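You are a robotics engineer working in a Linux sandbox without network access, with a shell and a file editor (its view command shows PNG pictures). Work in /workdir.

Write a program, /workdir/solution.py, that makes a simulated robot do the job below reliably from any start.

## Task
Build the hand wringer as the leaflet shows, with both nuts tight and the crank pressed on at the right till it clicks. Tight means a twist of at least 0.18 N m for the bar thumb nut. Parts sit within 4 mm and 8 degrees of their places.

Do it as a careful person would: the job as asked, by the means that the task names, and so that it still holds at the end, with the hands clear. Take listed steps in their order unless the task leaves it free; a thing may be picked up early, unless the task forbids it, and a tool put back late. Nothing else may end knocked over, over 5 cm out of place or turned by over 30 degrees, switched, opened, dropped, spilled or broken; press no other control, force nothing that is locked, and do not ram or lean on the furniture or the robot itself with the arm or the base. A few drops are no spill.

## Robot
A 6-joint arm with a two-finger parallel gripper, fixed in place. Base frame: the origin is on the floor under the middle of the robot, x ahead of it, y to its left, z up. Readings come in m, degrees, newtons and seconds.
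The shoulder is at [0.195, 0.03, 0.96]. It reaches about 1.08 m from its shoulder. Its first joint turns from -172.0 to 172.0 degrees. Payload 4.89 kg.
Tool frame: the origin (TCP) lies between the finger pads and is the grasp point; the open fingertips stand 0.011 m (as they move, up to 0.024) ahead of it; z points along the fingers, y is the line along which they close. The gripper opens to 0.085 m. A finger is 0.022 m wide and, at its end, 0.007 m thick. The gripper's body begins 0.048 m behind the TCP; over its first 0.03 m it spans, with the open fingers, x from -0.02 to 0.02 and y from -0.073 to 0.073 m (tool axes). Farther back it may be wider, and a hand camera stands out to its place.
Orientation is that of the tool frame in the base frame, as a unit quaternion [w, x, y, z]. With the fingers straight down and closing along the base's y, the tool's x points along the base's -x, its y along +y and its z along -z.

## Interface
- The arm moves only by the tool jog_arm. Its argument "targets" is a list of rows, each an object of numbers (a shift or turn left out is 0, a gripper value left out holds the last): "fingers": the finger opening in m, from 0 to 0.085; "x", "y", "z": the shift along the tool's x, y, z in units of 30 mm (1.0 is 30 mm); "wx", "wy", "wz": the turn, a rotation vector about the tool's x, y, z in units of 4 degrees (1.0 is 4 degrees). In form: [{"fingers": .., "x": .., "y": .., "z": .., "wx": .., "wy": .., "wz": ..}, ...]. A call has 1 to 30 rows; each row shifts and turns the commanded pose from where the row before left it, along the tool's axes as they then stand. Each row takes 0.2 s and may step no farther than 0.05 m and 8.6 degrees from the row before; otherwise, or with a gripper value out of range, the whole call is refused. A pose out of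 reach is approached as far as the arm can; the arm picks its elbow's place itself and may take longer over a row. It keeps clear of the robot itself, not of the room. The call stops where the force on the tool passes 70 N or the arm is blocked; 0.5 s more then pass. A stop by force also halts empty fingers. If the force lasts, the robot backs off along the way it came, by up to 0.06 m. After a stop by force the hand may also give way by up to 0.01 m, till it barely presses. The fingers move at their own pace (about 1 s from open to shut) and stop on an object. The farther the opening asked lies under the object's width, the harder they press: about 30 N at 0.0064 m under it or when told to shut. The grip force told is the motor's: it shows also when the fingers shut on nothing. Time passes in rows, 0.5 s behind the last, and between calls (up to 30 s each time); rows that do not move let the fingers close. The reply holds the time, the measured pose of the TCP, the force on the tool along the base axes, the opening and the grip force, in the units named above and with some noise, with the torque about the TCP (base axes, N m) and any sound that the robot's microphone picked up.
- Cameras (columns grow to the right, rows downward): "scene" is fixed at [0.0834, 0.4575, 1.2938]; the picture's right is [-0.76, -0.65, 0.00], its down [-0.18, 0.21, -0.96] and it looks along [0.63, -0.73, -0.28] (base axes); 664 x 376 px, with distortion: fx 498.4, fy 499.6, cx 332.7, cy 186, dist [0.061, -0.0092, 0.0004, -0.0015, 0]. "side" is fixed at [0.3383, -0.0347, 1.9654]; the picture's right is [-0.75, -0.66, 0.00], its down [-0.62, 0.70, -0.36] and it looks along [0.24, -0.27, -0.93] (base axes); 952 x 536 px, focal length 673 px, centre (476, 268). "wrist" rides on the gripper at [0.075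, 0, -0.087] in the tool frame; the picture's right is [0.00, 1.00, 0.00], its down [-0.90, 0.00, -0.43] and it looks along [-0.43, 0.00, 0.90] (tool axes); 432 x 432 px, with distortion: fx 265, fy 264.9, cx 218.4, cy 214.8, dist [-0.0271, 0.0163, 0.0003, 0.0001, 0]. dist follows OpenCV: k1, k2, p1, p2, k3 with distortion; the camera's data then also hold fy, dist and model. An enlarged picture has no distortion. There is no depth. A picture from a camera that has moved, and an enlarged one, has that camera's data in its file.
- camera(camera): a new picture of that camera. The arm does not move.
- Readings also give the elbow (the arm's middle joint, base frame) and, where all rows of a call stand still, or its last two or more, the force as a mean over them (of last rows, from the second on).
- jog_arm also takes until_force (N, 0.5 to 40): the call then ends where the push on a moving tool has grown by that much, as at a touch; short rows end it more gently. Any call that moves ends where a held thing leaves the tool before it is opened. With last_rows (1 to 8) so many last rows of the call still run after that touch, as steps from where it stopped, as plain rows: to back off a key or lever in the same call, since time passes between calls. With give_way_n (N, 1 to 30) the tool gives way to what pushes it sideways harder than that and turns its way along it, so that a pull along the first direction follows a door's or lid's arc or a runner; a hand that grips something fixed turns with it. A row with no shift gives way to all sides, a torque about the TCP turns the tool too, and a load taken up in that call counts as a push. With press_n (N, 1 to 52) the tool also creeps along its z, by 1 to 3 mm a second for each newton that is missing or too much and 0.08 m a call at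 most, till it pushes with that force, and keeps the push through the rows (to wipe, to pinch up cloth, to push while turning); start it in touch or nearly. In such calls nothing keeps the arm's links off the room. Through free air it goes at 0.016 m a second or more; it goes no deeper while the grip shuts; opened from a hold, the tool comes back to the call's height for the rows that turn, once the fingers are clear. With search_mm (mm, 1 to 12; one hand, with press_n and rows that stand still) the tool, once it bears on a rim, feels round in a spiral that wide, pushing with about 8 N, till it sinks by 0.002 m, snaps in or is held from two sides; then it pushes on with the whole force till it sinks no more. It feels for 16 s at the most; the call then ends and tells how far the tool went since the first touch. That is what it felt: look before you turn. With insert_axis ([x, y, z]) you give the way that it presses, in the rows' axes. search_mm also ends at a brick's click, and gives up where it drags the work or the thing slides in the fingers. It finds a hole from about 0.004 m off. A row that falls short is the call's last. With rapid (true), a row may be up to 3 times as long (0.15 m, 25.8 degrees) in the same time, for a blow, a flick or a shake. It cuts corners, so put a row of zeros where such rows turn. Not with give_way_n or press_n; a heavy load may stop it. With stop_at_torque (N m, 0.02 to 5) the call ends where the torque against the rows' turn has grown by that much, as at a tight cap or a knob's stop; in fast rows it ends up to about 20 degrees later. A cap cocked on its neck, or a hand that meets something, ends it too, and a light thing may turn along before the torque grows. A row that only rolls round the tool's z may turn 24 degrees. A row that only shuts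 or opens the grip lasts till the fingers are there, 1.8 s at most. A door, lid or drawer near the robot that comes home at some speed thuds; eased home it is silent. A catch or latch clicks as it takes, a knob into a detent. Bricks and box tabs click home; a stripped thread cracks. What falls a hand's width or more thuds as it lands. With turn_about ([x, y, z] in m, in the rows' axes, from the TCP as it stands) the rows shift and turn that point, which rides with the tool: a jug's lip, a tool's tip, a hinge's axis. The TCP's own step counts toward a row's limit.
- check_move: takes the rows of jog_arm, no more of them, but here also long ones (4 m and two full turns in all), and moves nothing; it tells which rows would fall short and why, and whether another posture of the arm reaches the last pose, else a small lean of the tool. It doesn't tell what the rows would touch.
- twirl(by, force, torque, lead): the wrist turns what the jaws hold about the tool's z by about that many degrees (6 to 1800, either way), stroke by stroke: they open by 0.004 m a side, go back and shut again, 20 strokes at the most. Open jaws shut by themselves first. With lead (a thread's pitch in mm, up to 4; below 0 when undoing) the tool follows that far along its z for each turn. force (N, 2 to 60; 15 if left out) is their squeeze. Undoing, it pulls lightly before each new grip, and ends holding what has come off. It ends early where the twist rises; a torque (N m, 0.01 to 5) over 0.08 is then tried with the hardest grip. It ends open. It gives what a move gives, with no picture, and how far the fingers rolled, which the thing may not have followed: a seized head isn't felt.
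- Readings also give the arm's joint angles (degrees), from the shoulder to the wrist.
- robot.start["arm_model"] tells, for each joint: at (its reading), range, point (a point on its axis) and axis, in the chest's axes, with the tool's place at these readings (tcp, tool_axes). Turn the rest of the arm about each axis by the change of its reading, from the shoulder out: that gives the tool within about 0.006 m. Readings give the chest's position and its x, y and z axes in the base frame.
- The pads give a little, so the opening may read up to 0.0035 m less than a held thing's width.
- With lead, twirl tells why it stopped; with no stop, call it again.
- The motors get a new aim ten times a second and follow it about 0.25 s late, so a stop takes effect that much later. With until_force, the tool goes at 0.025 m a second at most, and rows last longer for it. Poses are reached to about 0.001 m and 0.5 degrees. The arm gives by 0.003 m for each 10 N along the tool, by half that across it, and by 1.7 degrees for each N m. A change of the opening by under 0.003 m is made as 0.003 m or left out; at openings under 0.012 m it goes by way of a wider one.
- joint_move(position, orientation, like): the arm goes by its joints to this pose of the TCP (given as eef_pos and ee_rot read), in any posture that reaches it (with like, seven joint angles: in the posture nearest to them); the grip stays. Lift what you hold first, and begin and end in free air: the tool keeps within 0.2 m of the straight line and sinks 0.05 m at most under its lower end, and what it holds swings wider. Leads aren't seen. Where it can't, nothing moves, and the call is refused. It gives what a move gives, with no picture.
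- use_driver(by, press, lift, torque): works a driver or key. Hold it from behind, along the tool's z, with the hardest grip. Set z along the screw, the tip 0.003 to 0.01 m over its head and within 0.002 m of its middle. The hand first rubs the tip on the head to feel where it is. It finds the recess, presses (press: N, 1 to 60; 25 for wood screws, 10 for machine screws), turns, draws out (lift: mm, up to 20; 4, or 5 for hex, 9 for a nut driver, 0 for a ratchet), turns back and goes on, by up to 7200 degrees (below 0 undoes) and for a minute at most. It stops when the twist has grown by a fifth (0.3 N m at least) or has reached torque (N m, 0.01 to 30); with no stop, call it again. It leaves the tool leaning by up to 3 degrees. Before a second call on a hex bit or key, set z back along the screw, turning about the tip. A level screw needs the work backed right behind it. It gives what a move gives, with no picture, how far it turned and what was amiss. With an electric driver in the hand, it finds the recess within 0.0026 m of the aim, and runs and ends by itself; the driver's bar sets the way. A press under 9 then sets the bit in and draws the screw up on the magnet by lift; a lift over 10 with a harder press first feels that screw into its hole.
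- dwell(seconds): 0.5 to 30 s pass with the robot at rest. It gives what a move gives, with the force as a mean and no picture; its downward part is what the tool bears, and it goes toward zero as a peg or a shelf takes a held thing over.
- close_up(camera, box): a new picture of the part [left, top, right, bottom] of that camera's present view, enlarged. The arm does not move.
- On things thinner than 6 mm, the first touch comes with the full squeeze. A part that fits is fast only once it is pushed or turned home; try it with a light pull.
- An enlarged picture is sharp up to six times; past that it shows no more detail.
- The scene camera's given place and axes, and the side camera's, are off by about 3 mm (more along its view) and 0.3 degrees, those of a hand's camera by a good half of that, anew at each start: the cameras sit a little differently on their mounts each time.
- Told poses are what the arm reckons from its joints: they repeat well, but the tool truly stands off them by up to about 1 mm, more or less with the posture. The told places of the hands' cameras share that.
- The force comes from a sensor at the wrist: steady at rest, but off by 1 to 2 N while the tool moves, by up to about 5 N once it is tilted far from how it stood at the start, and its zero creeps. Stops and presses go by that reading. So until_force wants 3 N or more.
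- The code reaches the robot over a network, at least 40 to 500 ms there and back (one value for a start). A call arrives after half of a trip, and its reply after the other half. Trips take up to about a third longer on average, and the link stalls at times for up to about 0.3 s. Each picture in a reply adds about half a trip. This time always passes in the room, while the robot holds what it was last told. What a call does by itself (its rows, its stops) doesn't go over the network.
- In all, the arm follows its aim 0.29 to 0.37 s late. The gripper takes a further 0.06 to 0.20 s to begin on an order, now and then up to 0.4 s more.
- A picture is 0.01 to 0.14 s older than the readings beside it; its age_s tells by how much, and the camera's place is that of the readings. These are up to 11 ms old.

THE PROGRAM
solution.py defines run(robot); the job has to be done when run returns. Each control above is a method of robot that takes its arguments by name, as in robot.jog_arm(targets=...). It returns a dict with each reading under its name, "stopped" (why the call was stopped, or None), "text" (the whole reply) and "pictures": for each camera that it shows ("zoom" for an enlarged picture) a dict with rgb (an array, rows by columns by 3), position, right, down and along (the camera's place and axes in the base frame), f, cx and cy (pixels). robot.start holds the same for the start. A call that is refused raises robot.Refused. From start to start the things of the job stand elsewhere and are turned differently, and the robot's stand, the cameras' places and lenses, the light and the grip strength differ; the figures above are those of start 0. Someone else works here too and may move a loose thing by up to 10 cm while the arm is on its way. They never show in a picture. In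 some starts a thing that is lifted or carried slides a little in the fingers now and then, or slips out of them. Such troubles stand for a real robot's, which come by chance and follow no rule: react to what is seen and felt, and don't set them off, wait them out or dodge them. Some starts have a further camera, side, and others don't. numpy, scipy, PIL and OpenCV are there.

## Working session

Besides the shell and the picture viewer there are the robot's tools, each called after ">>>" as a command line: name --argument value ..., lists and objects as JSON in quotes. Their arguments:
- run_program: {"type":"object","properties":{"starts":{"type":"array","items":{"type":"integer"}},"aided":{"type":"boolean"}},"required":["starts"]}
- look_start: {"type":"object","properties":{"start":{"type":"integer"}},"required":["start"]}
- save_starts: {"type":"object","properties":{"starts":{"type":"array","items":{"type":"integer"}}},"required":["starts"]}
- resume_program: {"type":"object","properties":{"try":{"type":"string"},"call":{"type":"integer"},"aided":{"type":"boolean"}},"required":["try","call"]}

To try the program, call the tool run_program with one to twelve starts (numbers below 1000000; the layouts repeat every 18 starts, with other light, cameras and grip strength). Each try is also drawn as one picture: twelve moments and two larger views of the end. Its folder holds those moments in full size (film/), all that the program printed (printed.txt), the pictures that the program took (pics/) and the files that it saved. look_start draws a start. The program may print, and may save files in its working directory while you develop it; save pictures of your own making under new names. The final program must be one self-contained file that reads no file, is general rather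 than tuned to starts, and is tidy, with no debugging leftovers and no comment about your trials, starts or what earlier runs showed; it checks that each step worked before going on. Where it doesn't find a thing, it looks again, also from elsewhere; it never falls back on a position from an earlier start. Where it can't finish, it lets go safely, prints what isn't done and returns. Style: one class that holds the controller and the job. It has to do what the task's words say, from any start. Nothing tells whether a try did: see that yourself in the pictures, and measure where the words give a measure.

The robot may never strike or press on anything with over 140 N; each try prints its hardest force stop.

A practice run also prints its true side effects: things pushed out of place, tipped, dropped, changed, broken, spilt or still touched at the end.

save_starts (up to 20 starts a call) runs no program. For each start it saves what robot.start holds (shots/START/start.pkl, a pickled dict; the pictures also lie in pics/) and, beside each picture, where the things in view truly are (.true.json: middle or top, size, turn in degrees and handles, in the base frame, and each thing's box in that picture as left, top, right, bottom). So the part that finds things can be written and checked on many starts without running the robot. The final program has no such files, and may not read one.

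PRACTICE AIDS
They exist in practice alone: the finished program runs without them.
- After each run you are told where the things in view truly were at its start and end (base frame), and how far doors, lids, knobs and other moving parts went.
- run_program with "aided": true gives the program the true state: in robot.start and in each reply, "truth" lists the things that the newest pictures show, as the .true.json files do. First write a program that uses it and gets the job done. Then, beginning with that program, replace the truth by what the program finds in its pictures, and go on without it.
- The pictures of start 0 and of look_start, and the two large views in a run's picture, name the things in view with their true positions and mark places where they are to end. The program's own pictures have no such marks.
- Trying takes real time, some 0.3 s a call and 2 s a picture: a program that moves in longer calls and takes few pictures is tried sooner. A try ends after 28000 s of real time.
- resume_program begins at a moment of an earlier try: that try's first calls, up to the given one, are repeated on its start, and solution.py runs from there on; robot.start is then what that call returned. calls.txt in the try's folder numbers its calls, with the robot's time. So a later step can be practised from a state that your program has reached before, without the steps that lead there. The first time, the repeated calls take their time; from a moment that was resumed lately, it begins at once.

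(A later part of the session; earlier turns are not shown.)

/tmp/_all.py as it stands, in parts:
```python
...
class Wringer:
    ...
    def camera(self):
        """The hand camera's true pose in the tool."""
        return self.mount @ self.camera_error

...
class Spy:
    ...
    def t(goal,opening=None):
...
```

```bash
cd /workdir; awk '/===== left bearing/{on=1} /===== right bearing/{on=0} on' runs/043_start325/log.txt | grep -v "short 10[56]" | cut -c1-170 | sed 's/left bearing block//'; cat > solution.py <<'E'
def run(robot):
    for c in ('wrist','scene'):
        r=robot.camera(camera=c)
        print([(t['name'],t['centre']) for t in r['truth'] if 'roller' in t['name'] or 'frame' in t['name']])
E
```

```text
[64] =====  120.7
[70] measure bearing block 3 0.83 0.92 (-221.0 154.6 -2.7 / -0.2 -30.0 -5.0) 0.4
[70] plan False 130.0
[73] last look 0.93 203 (0.7 -0.1 -0.3 / 0.1 0.2 -0.0) grip (20.5 0.0 28.2 / 166.3 0.0 -68.9) 37
[76] gripped 23.0 [-0.5  0.2  0. ]
[76] missed (-0.0 0.0 -0.1 / 0.0 0.0 0.0)
[79] held [0.88, 0.88, 0.54, 0.77, 0.73] 150 (0.8 0.0 -0.1 / -0.0 0.4 0.1) 23.0
[83] held [0.81, 0.59, 0.81, 0.57, 0.61] 132 (-1.4 -0.2 -0.4 / 0.0 -0.3 -0.0) 23.0
[83] line up 0.75 140 (0.6 0.0 0.1 / 0.0 0.0 -0.0) error (-0.0 -0.8 0.2 / -0.2 0.2 0.1) lag (0.5 -0.8 -0.8 / 0.2 -0.2 -0.0)
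[85] held [0.86] 132 (-0.5 0.0 -0.1 / 0.1 0.2 0.0) 23.0
[85] line up 0.68 141 (0.3 0.1 -0.1 / -0.0 -0.0 -0.0) error (0.4 0.1 -0.1 / 0.3 -0.2 -0.2) lag (0.6 -0.5 -0.8 / -0.2 -0.1 0.2)
[87] held [0.84] 133 (-0.3 0.0 -0.0 / -0.0 0.3 -0.0) 23.0
[87] line up 0.68 145 (0.4 -0.0 -0.2 / -0.0 -0.0 0.0) error (0.9 0.2 -0.1 / -0.0 -0.1 -0.2) lag (-0.1 -0.5 -0.3 / -0.1 -0.0 -0.1)
[89] held [0.83] 136 (0.1 -0.0 0.0 / -0.0 0.0 0.0) 23.0
[89] line up 0.73 142 (0.7 0.2 0.2 / 0.0 0.0 -0.0) error (-0.3 -0.5 0.2 / -0.1 -0.3 -0.3) lag (0.3 -0.9 -0.5 / -0.2 -0.4 -0.2)
[91] lower  (0, 0) drop 0 short 101.6 [ 1.  -0.7  2.8] (0.9 0.1 101.7 / 0.4 0.0 -179.8)
[94] lower  (0, 0.7) drop 0 short 103.0 [ 1.  -0.4  1.5] (0.3 -0.1 102.9 / 0.4 0.1 179.8)
[105] lower  (-0.9, 0) drop 0 short 101.4 [ 0.7 -0.8  1.5] (1.1 -0.1 101.2 / 1.0 -0.1 179.8)
[142] held [0.82] 136 (0.1 0.0 0.0 / 0.0 -0.0 0.0) 23.0
[142] line up 0.72 143 (0.4 0.1 -0.1 / -0.0 0.0 0.0) error (-0.2 0.2 -0.1 / 0.0 0.5 -0.2) lag (-0.5 0.2 0.2 / -0.2 0.5 -0.2)
[144] lower  (0, 0) drop 0 short 102.7 [ 1.4 -0.7  1.3] (0.0 0.6 102.6 / -0.5 0.1 -179.9)
[147] lower  (0, 0.7) drop 0 short 102.8 [ 1.2 -0.5  1.6] (-0.1 0.2 102.8 / 0.3 -0.1 179.8)
[154] lower  (0.9, 0) drop 0 short 100.0 [ 0.9 -0.5  1.8] (0.9 0.4 100.0 / 0.3 -0.1 179.8)
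[195] put down (-0.0 0.7 -0.3 / -0.2 0.4 0.3) [0.2 0.1 2.2]
[205] follow frame [0.83, 0.81] (0.0 -0.1 -0.2 / -0.0 -0.0 0.0)
[211] measure bearing block 3 0.88 0.92 (-91.1 176.1 0.6 / -0.2 -0.3 106.2) 0.3
[211] plan False 337.0
[214] last look 0.9 226 (0.4 -0.2 0.4 / 0.2 -0.0 -0.1) grip (-4.0 0.0 36.4 / 180.0 0.0 0.0) 37
[217] gripped 23.0 [-0.4 -0.4  0.4]
[217] missed (0.5 0.0 -0.2 / 0.0 0.0 0.0)
[220] held [0.91, 0.91, 0.61, 0.91, 0.77] 168 (-0.3 -0.0 -0.5 / -0.0 -0.3 0.0) 23.0
[223] held [0.86, 0.85, 0.69, 0.6, 0.55] 171 (0.5 -0.0 0.9 / -0.0 0.5 -0.0) 23.0
[223] line up 0.82 192 (0.1 0.2 0.1 / 0.0 0.0 -0.0) error (-0.2 -1.4 -0.3 / 0.0 -0.6 0.4) lag (-0.4 -1.3 0.5 / -0.0 -0.0 0.4)
[225] held [0.89] 169 (-0.0 -0.0 -0.0 / 0.0 -0.0 0.1) 23.0
[225] line up 0.83 193 (-0.0 0.5 0.1 / 0.0 0.0 0.0) error (-0.1 -0.3 -0.2 / -0.0 0.1 0.0) lag (-0.0 -0.9 0.1 / -0.0 0.0 0.3)
[229] lower  (0, 0) drop 24 short -0.6 [-0.1 -0.5  1. ] (-0.4 -0.3 23.4 / -0.1 0.0 -179.9)
[237] inspect  3 0.94 455 (0.1 -0.4 0.8 / 0.0 -0.2 -0.4) 0.8
```

>>> resume_program --try "runs/043_start328" --call 244 --aided true

```text
start 328: the program ran to its end; ended at 407 s after 2 calls; force stops 0; side effects: none; picture: runs/044_start328/film.png
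truly, at the start (base frame, m): drip pan middle [0.393, -0.45, 0.901], turned -135.0 degrees; bearing block middle [0.384, -0.319, 0.905], turned -142.0 degrees; pressure block middle [0.53, -0.24, 0.909], turned -95.0 degrees; bearing block middle [0.45, -0.24, 0.905], turned 6.0 degrees; pressure block middle [0.6, -0.24, 0.909], turned -5.0 degrees; drive roller middle [0.49, -0.08, 0.915], turned -90.0 degrees; pressure roller middle [0.49, -0.16, 0.915], turned -90.0 degrees; top bar middle [0.49, -0.775, 0.905], turned 0.0 degrees; bar thumb nut middle [0.51, -0.716, 0.899], turned -105.0 degrees; bar thumb nut middle [0.676, -0.663, 0.887], turned -14.0 degrees; wringer crank middle [0.361, -0.624, 0.903], turned 47.0 degrees; hand wringer work board middle [0.49, -0.43, 0.896], turned -90.0 degrees; wringer frame middle [0.55, -0.4, 0.98], turned -90.0 degrees
truly, at the end (base frame, m): drip pan middle [0.55, -0.4, 0.916], turned 90.0 degrees; bearing block middle [0.55, -0.31, 0.955], turned -90.0 degrees; pressure block middle [0.53, -0.24, 0.909], turned -95.0 degrees; bearing block middle [0.55, -0.49, 0.955], turned 90.0 degrees; pressure block middle [0.6, -0.24, 0.909], turned -5.0 degrees; drive roller middle [0.55, -0.411, 0.962], turned 180.0 degrees; pressure roller middle [0.549, -0.401, 0.999], turned -180.0 degrees; top bar middle [0.49, -0.775, 0.905], turned 0.0 degrees; bar thumb nut middle [0.51, -0.716, 0.899], turned -105.0 degrees; bar thumb nut middle [0.676, -0.663, 0.887], turned -14.0 degrees; wringer crank middle [0.361, -0.624, 0.903], turned 47.0 degrees; wringer frame middle [0.55, -0.4, 0.98], turned -90.0 degrees; order card middle [0.845, -0.41, 1.421], turned 180.0 degrees; sponge middle [0.855, -0.515, 1.436]; hand wringer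 work board middle [0.49, -0.43, 0.896], turned -90.0 degrees; hand wringer leaflet middle [0.75, -0.22, 1.013], turned -90.0 degrees
truly, parts that move: clothes peg jaw turns from 0 (shut) to 16 (open) degrees: -0 at the start, -0 to -0 on the way, -0 at the end; counter zero key slides from 0 (shut) to 3 (open) mm: -0 at the start, -0 to -0 on the way, -0 at the end; token counter switch turns from 0 (shut) to 40 (open) degrees: -0 at the start, -0 to -0 on the way, -0 at the end
[('drive roller', [0.55, -0.411, 0.962]), ('pressure roller', [0.549, -0.401, 0.999]), ('wringer frame', [0.55, -0.4, 0.98])]
[('drive roller', [0.55, -0.411, 0.962]), ('pressure roller', [0.549, -0.401, 0.999]), ('wringer frame', [0.55, -0.4, 0.98])]
```

```bash
cd /workdir; ls; ls dev; wc -l dev/*.py
```

```text
dev
dev_bak1
dev_bak2
dev_bak3
dev_bak4
dev_bak5
dev_bak6
dev_bak7
final_candidate1.py
my
pics
runs
shots
solution.py
start0
H003.pkl
H005.pkl
arm.py
b1.py
b2.py
b3.py
base.py
body.pkl
build.sh
c1.py
c2.py
calib.pkl
colours.pkl
ctl.py
data.py
e1.py
e2.py
e3.py
e4.py
e5.py
e6.py
e7.py
ed.py
ev.sh
f1.py
f2.py
f3.py
f4.py
f5.py
geo.py
job.py
k1.py
k2.py
k2_new0.pkl
k2_new1.pkl
k2_old0.pkl
k2_old1.pkl
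kit.py
lg.sh
m1.py
mont.py
p1.py
p2.py
parts.py
q1.py
q2.py
q3.py
q4.py
q5.py
r1.pkl
r1.py
r2.pkl
r2.py
r3.py
s1.py
s2.py
s3.py
shapefit.py
sheet.py
spy.py
st.py
t.py
t1.py
v1.py
v2.py
v3.py
v4.py
v5.py
vision.py
vv.py
   316 dev/arm.py
    23 dev/b1.py
    13 dev/b2.py
    27 dev/b3.py
    65 dev/base.py
    12 dev/c1.py
    39 dev/c2.py
    52 dev/ctl.py
    24 dev/data.py
    10 dev/e1.py
    36 dev/e2.py
    32 dev/e3.py
    39 dev/e4.py
    46 dev/e5.py
    21 dev/e6.py
    26 dev/e7.py
     4 dev/ed.py
    21 dev/f1.py
    49 dev/f2.py
    27 dev/f3.py
     8 dev/f4.py
    22 dev/f5.py
   229 dev/geo.py
   923 dev/job.py
     9 dev/k1.py
    24 dev/k2.py
   124 dev/kit.py
    17 dev/m1.py
    12 dev/mont.py
    26 dev/p1.py
    29 dev/p2.py
   117 dev/parts.py
    12 dev/q1.py
    11 dev/q2.py
    17 dev/q3.py
    17 dev/q4.py
    27 dev/q5.py
    18 dev/r1.py
     7 dev/r2.py
    11 dev/r3.py
    31 dev/s1.py
     8 dev/s2.py
    21 dev/s3.py
    64 dev/shapefit.py
     9 dev/sheet.py
    65 dev/spy.py
    10 dev/st.py
    27 dev/t.py
    10 dev/t1.py
    16 dev/v1.py
    19 dev/v2.py
    10 dev/v3.py
    36 dev/v4.py
    14 dev/v5.py
   289 dev/vision.py
    17 dev/vv.py
  3188 total
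```

```bash
cd /workdir/dev; cat job.py
```

```text
    # ------------------------------------------------------------ finding the frame and the parts

    def look(self, point=None, size=None, corners=None):
        """A picture with its paints told apart and the hand taken out."""
        return self.prepared(self.snap(point, size, corners))

    def prepared(self, view):
        paint_maps(view, self.board_colour)
        view.hiders = []
        return knowing(view, [(hand_shape(round(view.opening)), view.tool)])

    def viewpoint(self, point, back, reach, yaw, lean):
        axes = facing_down(yaw, lean)
        return pose(point + unit(np.array(back)) * reach - apply(axes, self.camera[:3, 3]), axes[:3, :3])

    def find_frame(self):
        """Finds the frame from over the bench's front edge, then measures it and the camera's mount from all round."""
        views, level = [], WORK_LEVEL + 350
        self.swing_to_bench(level)
        for row in ((-200, -400), (0, -550, -300)):
            for y in row:
                if self.travel(shift(430, y, level) @ facing_down(0, 12), OPEN):
                    views.append(self.look())
            seeds = scattered([p for view in views for p in blobs(view, 'green', WORK_LEVEL + 15, 220)], 40)
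            fits = [rough_fit(FRAME, [(Z, 180)], views, p - 15 * Z, 60, np.arange(-60, 61, 6))[0] for p in seeds]
            if not fits:
                continue
            fit = refine(FRAME, max(fits, key=lambda f: f.score).pose, views, (8, 5, 3, 2),
                         (10, 10, 10, 0.3, 0.3, 5), (1.5, 0.2))
            log('frame rough', fit.pose[:3, 3].round(1), round(fit.edges, 2))  #DEV
            if fit.edges > 0.6:
                self.site = self.frame = self.facing(fit.pose)
                if self.calibrate():
                    return
        raise RuntimeError('the frame was not found')

    def calibrate(self):
        point, views = apply(self.frame, (0, 0, 90)), []
        for yaw, lean, back in ((0, -15, (-0.1, 0, 1)), (70, 5, (-0.2, -0.55, 1)), (10, 20, (-0.9, 0, 1)),
                                (-90, 0, (0, 0.5, 1)), (-150, -10, (0.1, 0.1, 1))):
            if self.travel(self.viewpoint(point, back, 330, yaw, lean)):
                views.append(self.look(point, 290))
        fit = refine(FRAME, self.frame, views, (7, 5, 3, 2, 1.4, 1), (5, 5, 5, 0.3, 0.3, 2), (0.3, 0.04), (3, 0.25))
        log('frame', fit.pose[:3, 3].round(1), round(fit.edges, 2), len(views), show(fit.mount))  #DEV
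        if len(views) < 3 or fit.edges < 0.6:
            return False
        self.site = self.frame = fit.pose
        self.camera_error = self.camera_error @ fit.mount
        return True

    @staticmethod
    def facing(T):
        """Of the frame's two like poses, the one with its front towards the robot."""
        return T if T[0, 0] > 0 else T @ turn(Z, 180)

    def frame_views(self, count):
        """Pictures of the frame and its surroundings from all round."""
        middle = apply(self.frame, (0, 0, 70))
        return [self.look(middle, 380) for station in self.stations(apply(self.frame, (0, 0, 195)), 200, count)
                if self.travel(station, OPEN)]

    def follow_frame(self):
        """Measures anew where the frame stands, as it isn't fixed to the board; tells whether it has moved."""
        views, before = self.frame_views(4), self.frame
        if not views:
            return False
        fits = []
        for start in (before, self.facing(rough_fit(FRAME, [(Z, 180)], views, before[:3, 3], 110)[0].pose)):
            parts = [(SHAPES[step.kind], start @ step.seat) for step in self.built]
            fits.append(refine(FRAME, start, [knowing(view, parts) for view in views], (7, 5, 3, 2, 1.4, 1),
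                               (6, 6, 0.3, 0.1, 0.1, 3)))
        fit = max(fits, key=lambda f: f.edges)
        log('follow frame', [round(float(f.edges), 2) for f in fits], show(inv(before) @ fit.pose))  #DEV
        if fit.edges > 0.55:
            self.frame = fit.pose
        return differ(FRAME, before, self.frame) > 1

    def ground(self, point):
        """The point of the board, the bench or the frame's base under a point."""
        top = np.r_[point[:2], self.site[2, 3] + 20]
        drops = [cast(solid, apply(inv(T), top), -Z[None])[0][0]
                 for solid, T in ((GROUND, self.site), (FRAME, self.frame))]
        return top - min(20 - BENCH, *drops) * Z

    def overview(self, y, forward):
        """Two pictures of the bench, side by side, from above a place along it."""
        for back in range(0, 200, 40):
            T = (self.site @ shift(-125 - back + 2 * forward, y * (1 - back / 600), 325)
                 @ facing_down(np.sign(y) * back / 4, 9 + back / 8 + forward / 3))
            if self.clearance(T, OPEN) > 14 and self.travel(T, OPEN):
                width = self.lens.size[0]
                edge = int(0.6 * width)
                return [self.snap(corners=[left, 0, left + edge, edge]) for left in (0, width - edge)]
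        return []

    def survey(self, forward=0, mistakes=()):
        """Looks over the whole bench for the parts that are still loose."""
        side = 1 if (inv(self.site) @ self.aim)[1, 3] > 0 else -1
        shots = [view for y in (240, 20, -210, -420)[::side] for view in self.overview(y + 3 * forward, forward)]
        spots = apply(self.site, list(product(range(-200, -70, 20), range(-400, 350, 30), [0])))
        samples = [view.smooth[v, u] for view in shots
                   for u, v in project(view, apply(inv(view.eye), spots)).astype(int)
                   if 0 <= u < view.size[0] and 0 <= v < 0.8 * view.size[1]]
        if len(samples) > 50 and not self.built:
            self.board_colour = np.median(samples, axis=0)
        before = self.loose
        self.loose, self.stale = [thing for thing in before if thing.kind is None], False
        views = [knowing(self.prepared(view), self.obstacles()) for view in shots]
        for name in filter(self.missing, KINDS):
            seeds = [apply(thing.pose, thing.solid.centre) for thing in before if thing.kind == name]
            for fit in self.candidates(name, views, seeds, mistakes)[:self.missing(name)]:
                known = len(self.loose)
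                self.note_loose(name, fit.pose).sure = fit.score > 0.95
                views = [knowing(view, [(thing.solid, thing.pose) for thing in self.loose[known:]]) for view in views]
                log('  survey', name, round(fit.score, 2), show(inv(self.frame) @ fit.pose @ pose(SHAPES[name].centre)))  #DEV

    def missing(self, name):
        return KINDS[name].count - sum(step.kind == name for step in self.built)

    def candidates(self, name, views, seeds, mistakes):
        """Rough poses of a kind of part in views of the bench, the likeliest first; seeds are further places to try."""
        sort, solid = KINDS[name], SHAPES[name]
        for view, paint in product(views, sort.paints):
            eye = apply(inv(self.site), view.eye[:3, 3])
            for point in blobs(view, paint, self.site[2, 3] + 12, solid.radius):
                place = apply(inv(self.site), point)
                if (distance(WORK_AREA, place[None])[0] < 0
                        and cast(ROOM, eye, unit(place - eye)[None])[0][0] > np.linalg.norm(place - eye)):
                    seeds = seeds + [point]
        fits, kept = [], []
        for point in scattered(seeds, 0.5 * solid.radius):
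            seeing = [view for view in views if shows(view, point)]
            if seeing:
                fit = rough_fit(solid, sort.rests, seeing, self.ground(point), 0.5 * solid.radius + 6, (-3, 0, 4))[0]
                if fit.colour > 0.05:
                    edges = refine(solid, fit.pose, seeing, (4, 3, 2, 1.3), (5, 5, 3, 5, 5, 8), (0.7, 0.15)).edges
                    fits.append(SimpleNamespace(pose=fit.pose, score=fit.colour + edges))
        taken = [apply(thing.pose, solid.centre) for thing in mistakes if thing.kind == name]
        for fit in sorted(fits, key=lambda f: -f.score):
            middle = apply(fit.pose, solid.centre)
            if fit.score > 0.3 and all(np.linalg.norm(middle - place) > 0.9 * solid.radius for place in taken):
                kept.append(fit)
                taken.append(middle)
        return kept

    def search_frame(self, name, mistakes):
        """Looks in, on and behind the frame for a part that has fallen there."""
        sort, solid = KINDS[name], SHAPES[name]
        self.loose = [thing for thing in self.loose if thing.kind != name or thing.sure]
        views = [knowing(view, self.obstacles()) for view in self.frame_views(6)]
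        if len(views) < 2:
            return
        points = np.array(list(product(range(-100, 140, 6), range(-180, 181, 6), range(6, 195, 6))), float)
        rests = sort.rests + tuple((apply(turn(X, tilt), Z), 360) for tilt in (-45, -30, -15, 15, 30, 45))
        fits = []
        for spot in hot_spots(views, sort.paints, apply(self.frame, points), solid.radius)[:3]:
            rough = rough_fit(solid, rests, views, spot - 0.6 * min(solid.high - solid.low) * Z,
                              0.4 * solid.radius + 3, range(-12, 13, 4))
            if all(differ(solid, rough[0].pose, thing.pose) > 8 for thing in mistakes):
                fits.append(rough[0])
        log('frame search', name, len(views), [(round(float(f.colour), 2), show(inv(self.frame) @ f.pose)) for f in fits])  #DEV
        keep_views('search ' + name, views, [(solid, f.pose) for f in fits])  #DEV
        fit = max(fits, key=lambda f: f.score, default=None)
        if fit and fit.colour > 0.05:
            self.note_loose(name, fit.pose).trouble = -3

    def note_loose(self, name, T):
        """Enters a loose part in the map, and the cradles under a roller that lies clear of the board."""
        thing = SimpleNamespace(kind=name, solid=SHAPES[name], pose=T, sure=True, trouble=0)
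        self.loose.append(thing)
        if 'roller' in name and not self.built and sum(other.kind is None for other in self.loose) < 2:
            self.loose.append(SimpleNamespace(kind=None, solid=CRADLES, pose=self.levelled(name, T)))
        return thing

    def forget(self, thing):
        self.loose = [other for other in self.loose if other is not thing]

    @staticmethod
    def levelled(name, T):
        """The pose of a round part, spun about its axis so that it stands as upright as it can."""
        axle = KINDS[name].axle
        if axle is None:
            return T
        top, up = (Z if axle @ Y else X), T[2, :3]
        return T @ turn(axle, np.degrees(np.arctan2(np.cross(top, up) @ axle, top @ up)))

    def views_of(self, solid, T, count, skip=None):
        """Enlarged pictures of a solid from several sides."""
        point, size = apply(T, solid.centre), 2.15 * solid.radius + 42
        views = []
        for station in self.stations(point, size, count + 2):
            if len(views) < count and self.travel(station, OPEN):
                views.append(knowing(self.look(point, size), self.obstacles(skip)))
        return views

    def measure(self, thing):
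        """Takes a loose part's exact pose; tells whether it is where the map has it."""
        solid, sort = thing.solid, KINDS[thing.kind]
        views = self.views_of(solid, thing.pose, 3, thing)
        if len(views) < 2:
            return False
        under = np.r_[apply(thing.pose, solid.centre)[:2], apply(thing.pose, solid.hull)[:, 2].min()]
        rests = sort.rests + (((thing.pose[2, :3], 360),) if self.askew(thing) else ())
        span = 0.15 * solid.radius + 15
        fit = fine_fit(solid, views, rough_fit(solid, rests, views, under, span, range(-12, 13, 4)))
        if fit.colour > 0.15 and fit.edges < sort.crisp + 0.12:
            rough = rough_fit(solid, sort.rests, views, self.ground(under), span, count=20)
            fit = max(fit, edge_fit(solid, views, rough), key=lambda f: f.edges)
        if self.end_for_end(thing.kind, fit.pose, views):
            fit.pose = refine(solid, fit.pose @ turn(Z, 180), views, (2, 1.3, 0.8)).pose
        log('measure', thing.kind, len(views), round(fit.colour, 2), round(fit.edges, 2), show(inv(self.frame) @ fit.pose), round(self.height(solid, fit.pose), 1))  #DEV
        keep_views('measure ' + thing.kind, views, [(solid, fit.pose)]) if fit.edges < sort.crisp + 0.15 or fit.colour < 0.5 else 0  #DEV
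        if fit.edges < sort.crisp + max(0.25 - fit.colour, 0) / 2:
            return False
        thing.pose = self.levelled(thing.kind, lifted(fit.pose, -min(self.height(solid, fit.pose), 0)))
        thing.sure = True
        return True

    @staticmethod
    def end_for_end(name, T, views):
        """Whether the drive roller has its long shaft at the other end than a pose says."""
        if name == 'drive roller': log('shaft', [round(float(evidence(SHAFT_END, T @ spin, views)), 2) for spin in END_FOR_END])  #DEV
        return name == 'drive roller' and evidence(SHAFT_END, T, views) < evidence(SHAFT_END, T @ turn(Z, 180), views)

    @staticmethod
    def askew(thing):
        """Whether a part lies in none of the ways that it would on a flat top."""
        return all(abs(unit(np.array(up, float)) @ thing.pose[2, :3]) < 0.98 for up, _ in KINDS[thing.kind].rests)

    def locate(self, name):
        """A loose part of a kind, exactly measured; the bench and the frame are searched where the map fails."""
        mistakes = []
        for search in ('map', 0, 'frame', 14, 'frame', 7, 20)[self.stale:]:
            if search == 'frame':
                self.search_frame(name, mistakes)
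            elif search != 'map':
                self.survey(search, mistakes)
            things = [thing for thing in self.loose if thing.kind == name]
            if search in ('map', 0) and sum(thing.sure for thing in things) < self.missing(name):
                continue
            for thing in sorted(things, key=lambda t: (t.trouble, np.linalg.norm(t.pose[:3, 3] - self.aim[:3, 3]))):
                if self.measure(thing):
                    return thing
                self.forget(thing)
                if search != 'map':
                    mistakes.append(thing)
        raise RuntimeError(f'no {name} was found')

    # ------------------------------------------------------------ planning grips

    @staticmethod
    def ways_to_lie(name, T):
        """The poses that a round part may as well be taken to have."""
        axle = KINDS[name].axle
        if axle is None:
            return [T]
        if abs(T[2, :3] @ axle) > 0.8:
            return [T @ spin for spin in spins(axle, range(0, 180, 15))]
        return [T @ spin for spin in spins(axle, (0, 12, -12, 24, -24) if axle @ Y else [0])]

    def slant_costs(self, grips, T):
        """What each grip of a part at a pose costs for the tool's slant; infinite where the tips meet the ground."""
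        tools = inv(self.site) @ T @ np.array([grip.pose for grip in grips])
        tips = np.array([[(x, y, fingertip(grip.width), 1) for x in (-11, 11)
                          for y in (-grip.width / 2 - 7, grip.width / 2 + 7)] for grip in grips])
< truncated lines 267-632 >
...art, spun about its axis to come nearest to another pose."""
        axle = KINDS[name].axle
        return T if axle is None else T @ turn(axle, np.degrees(between(T, like)[3:] @ axle))

    def short_of(self, goal, step):
        """How far the tool stands out from a goal along a step's way."""
        return (self.tool[:3, 3] - goal[:3, 3]) @ self.frame[:3, :3] @ step.way

    def held_seating(self, step, alikes):
        """The seat for the part as it now sits in the fingers; one that passes tilted may also end a little so."""
        leans = (0, 0.8, -0.8, 1.6, -1.6) if step.tilt else (0,)
        return self.seating(step, inv(self.held.pose), self.held.width, -0.7, alikes, leans)

    def insert(self, step):
        """Takes the held part to its seat, fits it and lets go; the part stays in the hand where that fails."""
        seating = self.held_seating(step, KINDS[step.kind].alike)
        if not seating: log('no seating')  #DEV
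        if not seating:
            return False
        way, middle = self.frame[:3, :3] @ step.way, pose(self.load[0].centre)
        passing = min((seating.seat @ middle @ turn(X, side * step.tilt) @ inv(middle) for side in SIDES),
                      key=lambda T: (T @ inv(self.held.pose))[2, 2])
        seating = self.line_up(step, pose(way * step.stand_off) @ passing) and self.held_seating(step, [seating.alike])
        if not seating: log('no seating after line-up', seating)  #DEV
        if not seating:
            return False
        goal = pose(way * (way @ (passing - self.aim @ self.held.pose)[:3, 3])) @ self.aim
        if step.kind == 'thumb nut':
            return self.screw_on(step, goal)
        if step.kind == 'crank':
            return self.press_on(step, goal)
        level = self.level_between_posts(step, goal, inv(passing) @ seating.seat) if step.tilt else goal
        lowered = level is not None and self.lower(step, level, seating.drop)
        if lowered:
            self.centre(step)
            opening, self.held = self.opening + 8, None
            self.fingers(opening)
        self.line(lifted(self.aim, step.stand_off + 15 - self.short_of(goal, step)))
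        return lowered

    def level_between_posts(self, step, tilted, righting):
        """Passes the tilted pan between the posts and levels it there, giving way to them; gives the new goal."""
        if not self.line(lifted(tilted, step.entry), 20, until_force=6):
            return None
        level = tilted @ self.held.pose @ righting @ inv(self.held.pose)
        free, across = self.force, self.frame[:3, 1]
        stages = blend(lifted(tilted, step.entry), lifted(level, step.entry), angle=4.1)
        aside = 0.0
        for stage in stages[1:]:
            self.line(pose(aside * across) @ stage)
            push = (self.force - free) @ across
            aside += np.sign(push) * (0.15 * abs(push) + 0.35) * (abs(push) > 0.8)
        log('level', round(push, 1), round(aside, 1))  #DEV
        return pose(aside * across) @ level

    def lower(self, step, goal, drop):
        """Lowers the held part by touch, and tries again close by where it catches."""
        above = step.entry + 6
        for nudge in NUDGES:
            aim = pose(self.frame[:3, :2] @ nudge) @ goal
            for height, pace, force in ((step.entry + 6, 20, 8), (step.entry - 5, 1.5, 4), (drop + 4, 20, 8),
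                                        (drop or -5, 1.2, 4)):
                if height <= min(above, self.short_of(goal, step) + 3):
                    if not self.line(lifted(aim, height), pace, until_force=force):
                        break
            short = self.short_of(goal, step)
            log('lower', step.name, nudge, 'drop', drop, 'short', round(short - drop, 1), self.force, show(inv(self.frame @ step.seat) @ self.tool @ self.held.pose) if self.held else 0)  #DEV
            if not self.holding() or short - drop < 3.8:
                return True
            if short > step.entry + 5:
                break
            above = short + 6
            self.line(lifted(self.aim, 6))
            self.line(lifted(aim, above))
        return False

    def centre(self, step):
        """Lifts the held part a little and lowers it anew till it lies within its end play."""
        for _ in range(6):
            aside = (inv(self.frame @ step.seat) @ self.tool @ self.held.pose)[1, 3] if self.holding() else 0
            if abs(aside) < step.end_play:
                break
            log('centre', round(aside, 2))  #DEV
            goal = pose(-aside * self.frame[:3, 1]) @ self.tool
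            self.jog([lifted(self.aim, 3), lifted(goal, 7)])
            self.line(lifted(goal, -5), 1.2, until_force=4)

    def feel_round(self, step, width):
        """Feels round with a held part that bears on the end of its stud or shaft, till it slips onto it."""
        way = self.frame[:3, :3] @ step.way
        self.line(pose(way * 3) @ self.aim)
        self.jog([self.aim] * 10, press_n=10, search_mm=width, insert_axis=(-way @ self.aim[:3, :3]).tolist())
        self.aim = self.tool

    def nut_rise(self, step):
        """How far above its seat a nut stands on its stud, as seen between the open fingers; None if it is gone."""
        solid, seat = SHAPES[step.kind], self.frame @ step.seat
        views = [knowing(self.look(seat[:3, 3], 75), self.obstacles())]
        fits = [refine(solid, lifted(seat, rise), views, (2, 1.2, 0.8), (0.6, 0.6, 2, 1, 1, 0.1), (0, 0))
                for rise in (0, 3, 6, 9, 12)]
        fit = max(fits, key=lambda f: f.edges)
        log('nut', round(fit.edges, 2), show(inv(seat) @ fit.pose))  #DEV
        return fit.pose[2, 3] - seat[2, 3] if fit.edges > KINDS[step.kind].crisp - 0.05 else None

    def twirl(self, by, torque):
        """Turns the nut between the jaws; tells whether its twist rose to the torque."""
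        self.reading = self.robot.twirl(by=by, force=15, torque=torque, lead=float(np.sign(by)))
        self.aim = self.tool
        log('twirl', brief(self.reading))  #DEV
        return 'torque' in (self.reading['stopped'] or '')

    def tighten(self, step):
        """Spins the nut between the jaws down till it has twice in a row borne the twist asked for. A nut that
        binds too high is backed off first; where the pads slip, less is asked, but still more than the job needs."""
        rim = apply(self.frame @ step.seat, -3.2 * Z)[2]
        goal = pose(np.r_[self.tool[:2, 3], rim + fingertip(25.5)], self.aim[:3, :3])
        stops = unseen = 0
        for by, torque in NUT_TWIRLS:
            stops = stops + 1 if self.twirl(120 if stops else by, torque) else 0
            missed = self.opening < 27
            if missed:
                self.fingers(38)
            rise = self.nut_rise(step)
            unseen = unseen + 1 + missed if rise is None else 0
            if stops and (rise or 0) > 4.5:
                stops = 0
                self.twirl(-300, torque)
                self.fingers(38)
            if unseen > 1 and not stops:
                print(f"The {step.name} isn't on its stud.")
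            if stops > 1 or unseen > 1:
                break
            roll = between(goal, self.aim)[5]
            self.line(lifted(goal, np.clip(rise or 3, 1, 4)) @ turn(Z, np.degrees(roll)), until_force=8)
        self.fingers(38)
        self.line(lifted(self.aim, 40))
        return stops > 0

    def held_by_stud(self):
        """Feels to both sides with the lowered nut, and sets it down again; tells whether the stud is inside it."""
        start, across, stops = lifted(self.tool, 1.5), self.frame[:3, 1], []
        self.jog([start])
        for side in SIDES:
            self.line(pose(4 * side * across) @ start, 0.5, until_force=3)
            stops.append(self.tool[:3, 3])
            log('  side', (self.tool - start)[:3, 3].round(1), self.force)  #DEV
        self.jog([pose(np.mean(stops, axis=0), start[:3, :3])])
        self.line(lifted(self.aim, -8), 1, until_force=4)
        log('nut play', round((stops[0] - stops[1]) @ across, 1), (self.tool - start)[:3, 3].round(1))  #DEV
        return (stops[0] - stops[1]) @ across < 3

    def screw_on(self, step, goal):
        """Feels the held nut onto its stud and tightens it; the nut stays in the hand where the stud isn't felt."""
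        self.line(lifted(goal, step.entry + 6), until_force=6)
        self.line(lifted(goal, 1), 1, until_force=4)
        log('nut touch', round(self.short_of(goal, step), 1), self.force)  #DEV
        for width in (0, 3, 6):
            if width and self.holding():
                self.feel_round(step, width)
                log('nut search', round(self.short_of(goal, step), 1), show(inv(goal) @ self.tool), brief(self.reading))  #DEV
            if self.holding() and (width or self.short_of(goal, step) < step.entry) and self.held_by_stud():
                self.held = None
                return self.tighten(step)
        self.line(lifted(self.aim, step.stand_off))
        return False

    def screw_further(self, step, plan):
        """Tightens a nut that was found on its stud."""
        tool = plan.lie @ plan.grip.pose
        if not self.travel(lifted(tool, APPROACH), plan.opening):
            return False
        self.line(lifted(tool, 3), until_force=8)
        return self.tighten(step)

    def on_stud(self, step, T):
        """Whether a part is a nut that has caught the thread of a step's stud."""
        x, y, rise = (inv(self.frame @ step.seat) @ T)[:3, 3]
        return step.kind == 'thumb nut' and np.hypot(x, y) < 2.5 and -3 < rise < 6.5

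    def press_on(self, step, goal):
        """Feels the held crank onto the shaft and pushes till it clicks, but no harder than the frame stands."""
        way = self.frame[:3, :3] @ step.way
        self.snapped = False
        self.line(pose(way * (step.entry + 5)) @ goal)
        self.line(pose(way * -3) @ goal, 1.5, until_force=5)
        log('crank touch', round(self.short_of(goal, step), 1), brief(self.reading))  #DEV
        if self.holding() and self.short_of(goal, step) > step.entry - 5:
            self.feel_round(step, 4)
            log('crank search', round(self.short_of(goal, step), 1), brief(self.reading))  #DEV
        for _ in range(16):
            if (self.snapped or not self.holding() or not -5 < self.short_of(goal, step) < step.entry - 5
                    or self.force @ way > 48):
                break
            self.line(pose(way * -1.5) @ self.aim)
            log('crank push', round(self.short_of(goal, step), 1), brief(self.reading))  #DEV
        back = pose(way * (step.stand_off - self.short_of(goal, step))) @ self.aim
        if not self.snapped and self.line(back, 3, until_force=8):
            return False
        self.line(pose(way * (self.short_of(self.aim, step) - 0.5)) @ self.aim)
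        self.let_go(38)
        return True

    def off_seat(self, step):
        """How far pictures from several sides show the part of a step off its seat."""
        solid, seat = SHAPES[step.kind], self.frame @ step.seat
        views = self.views_of(solid, seat, 3)
        fit = refine(solid, seat, views, (2, 1.2, 0.8), (1, 1, 1, 1, 1, 1))
        log('inspect', step.name, len(views), round(fit.edges, 2), int(fit.count), show(inv(seat) @ fit.pose), round(differ(solid, seat, fit.pose), 1))  #DEV
        keep_views('seen ' + step.name, views, [(solid, fit.pose)]) if fit.edges < KINDS[step.kind].crisp + 0.1 else 0  #DEV
        if fit.edges < KINDS[step.kind].crisp or self.end_for_end(step.kind, fit.pose, views):
            return np.inf
        return differ(solid, seat, fit.pose)

    def seated(self, step):
        """Whether the part of a step sits right; if not, it is entered in the map as the next to be taken."""
        off = self.off_seat(step)
        if off > min(2, step.tolerance) and self.follow_frame():
            off = self.off_seat(step)
        if off > step.tolerance:
            print(f"The {step.name} isn't in its seat.")
            self.note_loose(step.kind, self.frame @ step.seat).trouble = -3
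        return off <= step.tolerance

    # ------------------------------------------------------------ the job

    def attempt(self, step):
        """Takes a part one grip nearer to its seat; tells whether it then sits there."""
        thing = self.locate(step.kind)
        if self.fastened and differ(thing.solid, thing.pose, self.frame @ step.seat) < step.tolerance:
            self.forget(thing)
            return True
        plan = self.grip_plan(step, thing)
        log('plan', plan and plan.target is not None, self.reading['time_s'])  #DEV
        fitted = False
        if not plan:
            thing.trouble += 1
            self.push(thing)
        elif self.on_stud(step, thing.pose):
            self.forget(thing)
            fitted = self.screw_further(step, plan)
        elif not self.pick(thing, plan):
            thing.trouble += 1
        elif plan.target is not None:
            self.put_down(plan.target)
        else:
            fitted = self.insert(step) or self.holding() and self.insert(step)
            if self.holding():
                self.misfits.append(id(plan.grip))
                self.set_aside()
                if not self.held:
                    self.follow_frame()
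        self.fastened |= bool(fitted)
        return fitted and self.seated(step)

    def do(self, step):
        """Fits the part of a step, and starts over where it is lost, is held badly or doesn't sit right."""
        self.unreached, self.pushed, self.misfits = [], [], []
        self.fastened = step.kind not in ('thumb nut', 'crank')
        for _ in range(20):
            if self.attempt(step):
                self.built.append(step)
                return
            self.set_aside()
            if self.held:
                break
        raise RuntimeError(f'the {step.name} could not be fitted')

    def withdraw(self):
        """Lays down what is still held, and takes the hand clear of the work."""
        self.set_aside()
        if self.held:
            self.line(lifted(self.aim, self.site[2, 3] - self.aim[2, 3]), 10, until_force=4)
            self.let_go(self.held.width + 10)
        if self.site is not None:
            self.unreached = []
            self.travel(self.site @ shift(-120, -120, 300) @ DOWN, OPEN)

    def build(self):
        """Does the leaflet's steps in their order, and tells what is left where one of them fails."""
        try:
            self.find_frame()
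            for step in STEPS:
                if any(step is done for done in self.built): continue  #DEV
                checkpoint(self, step)  #DEV
                self.do(step)
        except (RuntimeError, ValueError, self.robot.Refused) as reason:
            print(f'Stopped: {reason}. Not done:', ', '.join(step.name for step in STEPS[len(self.built):]))
        self.withdraw()


def run(robot):
    Wringer(robot).build()
```

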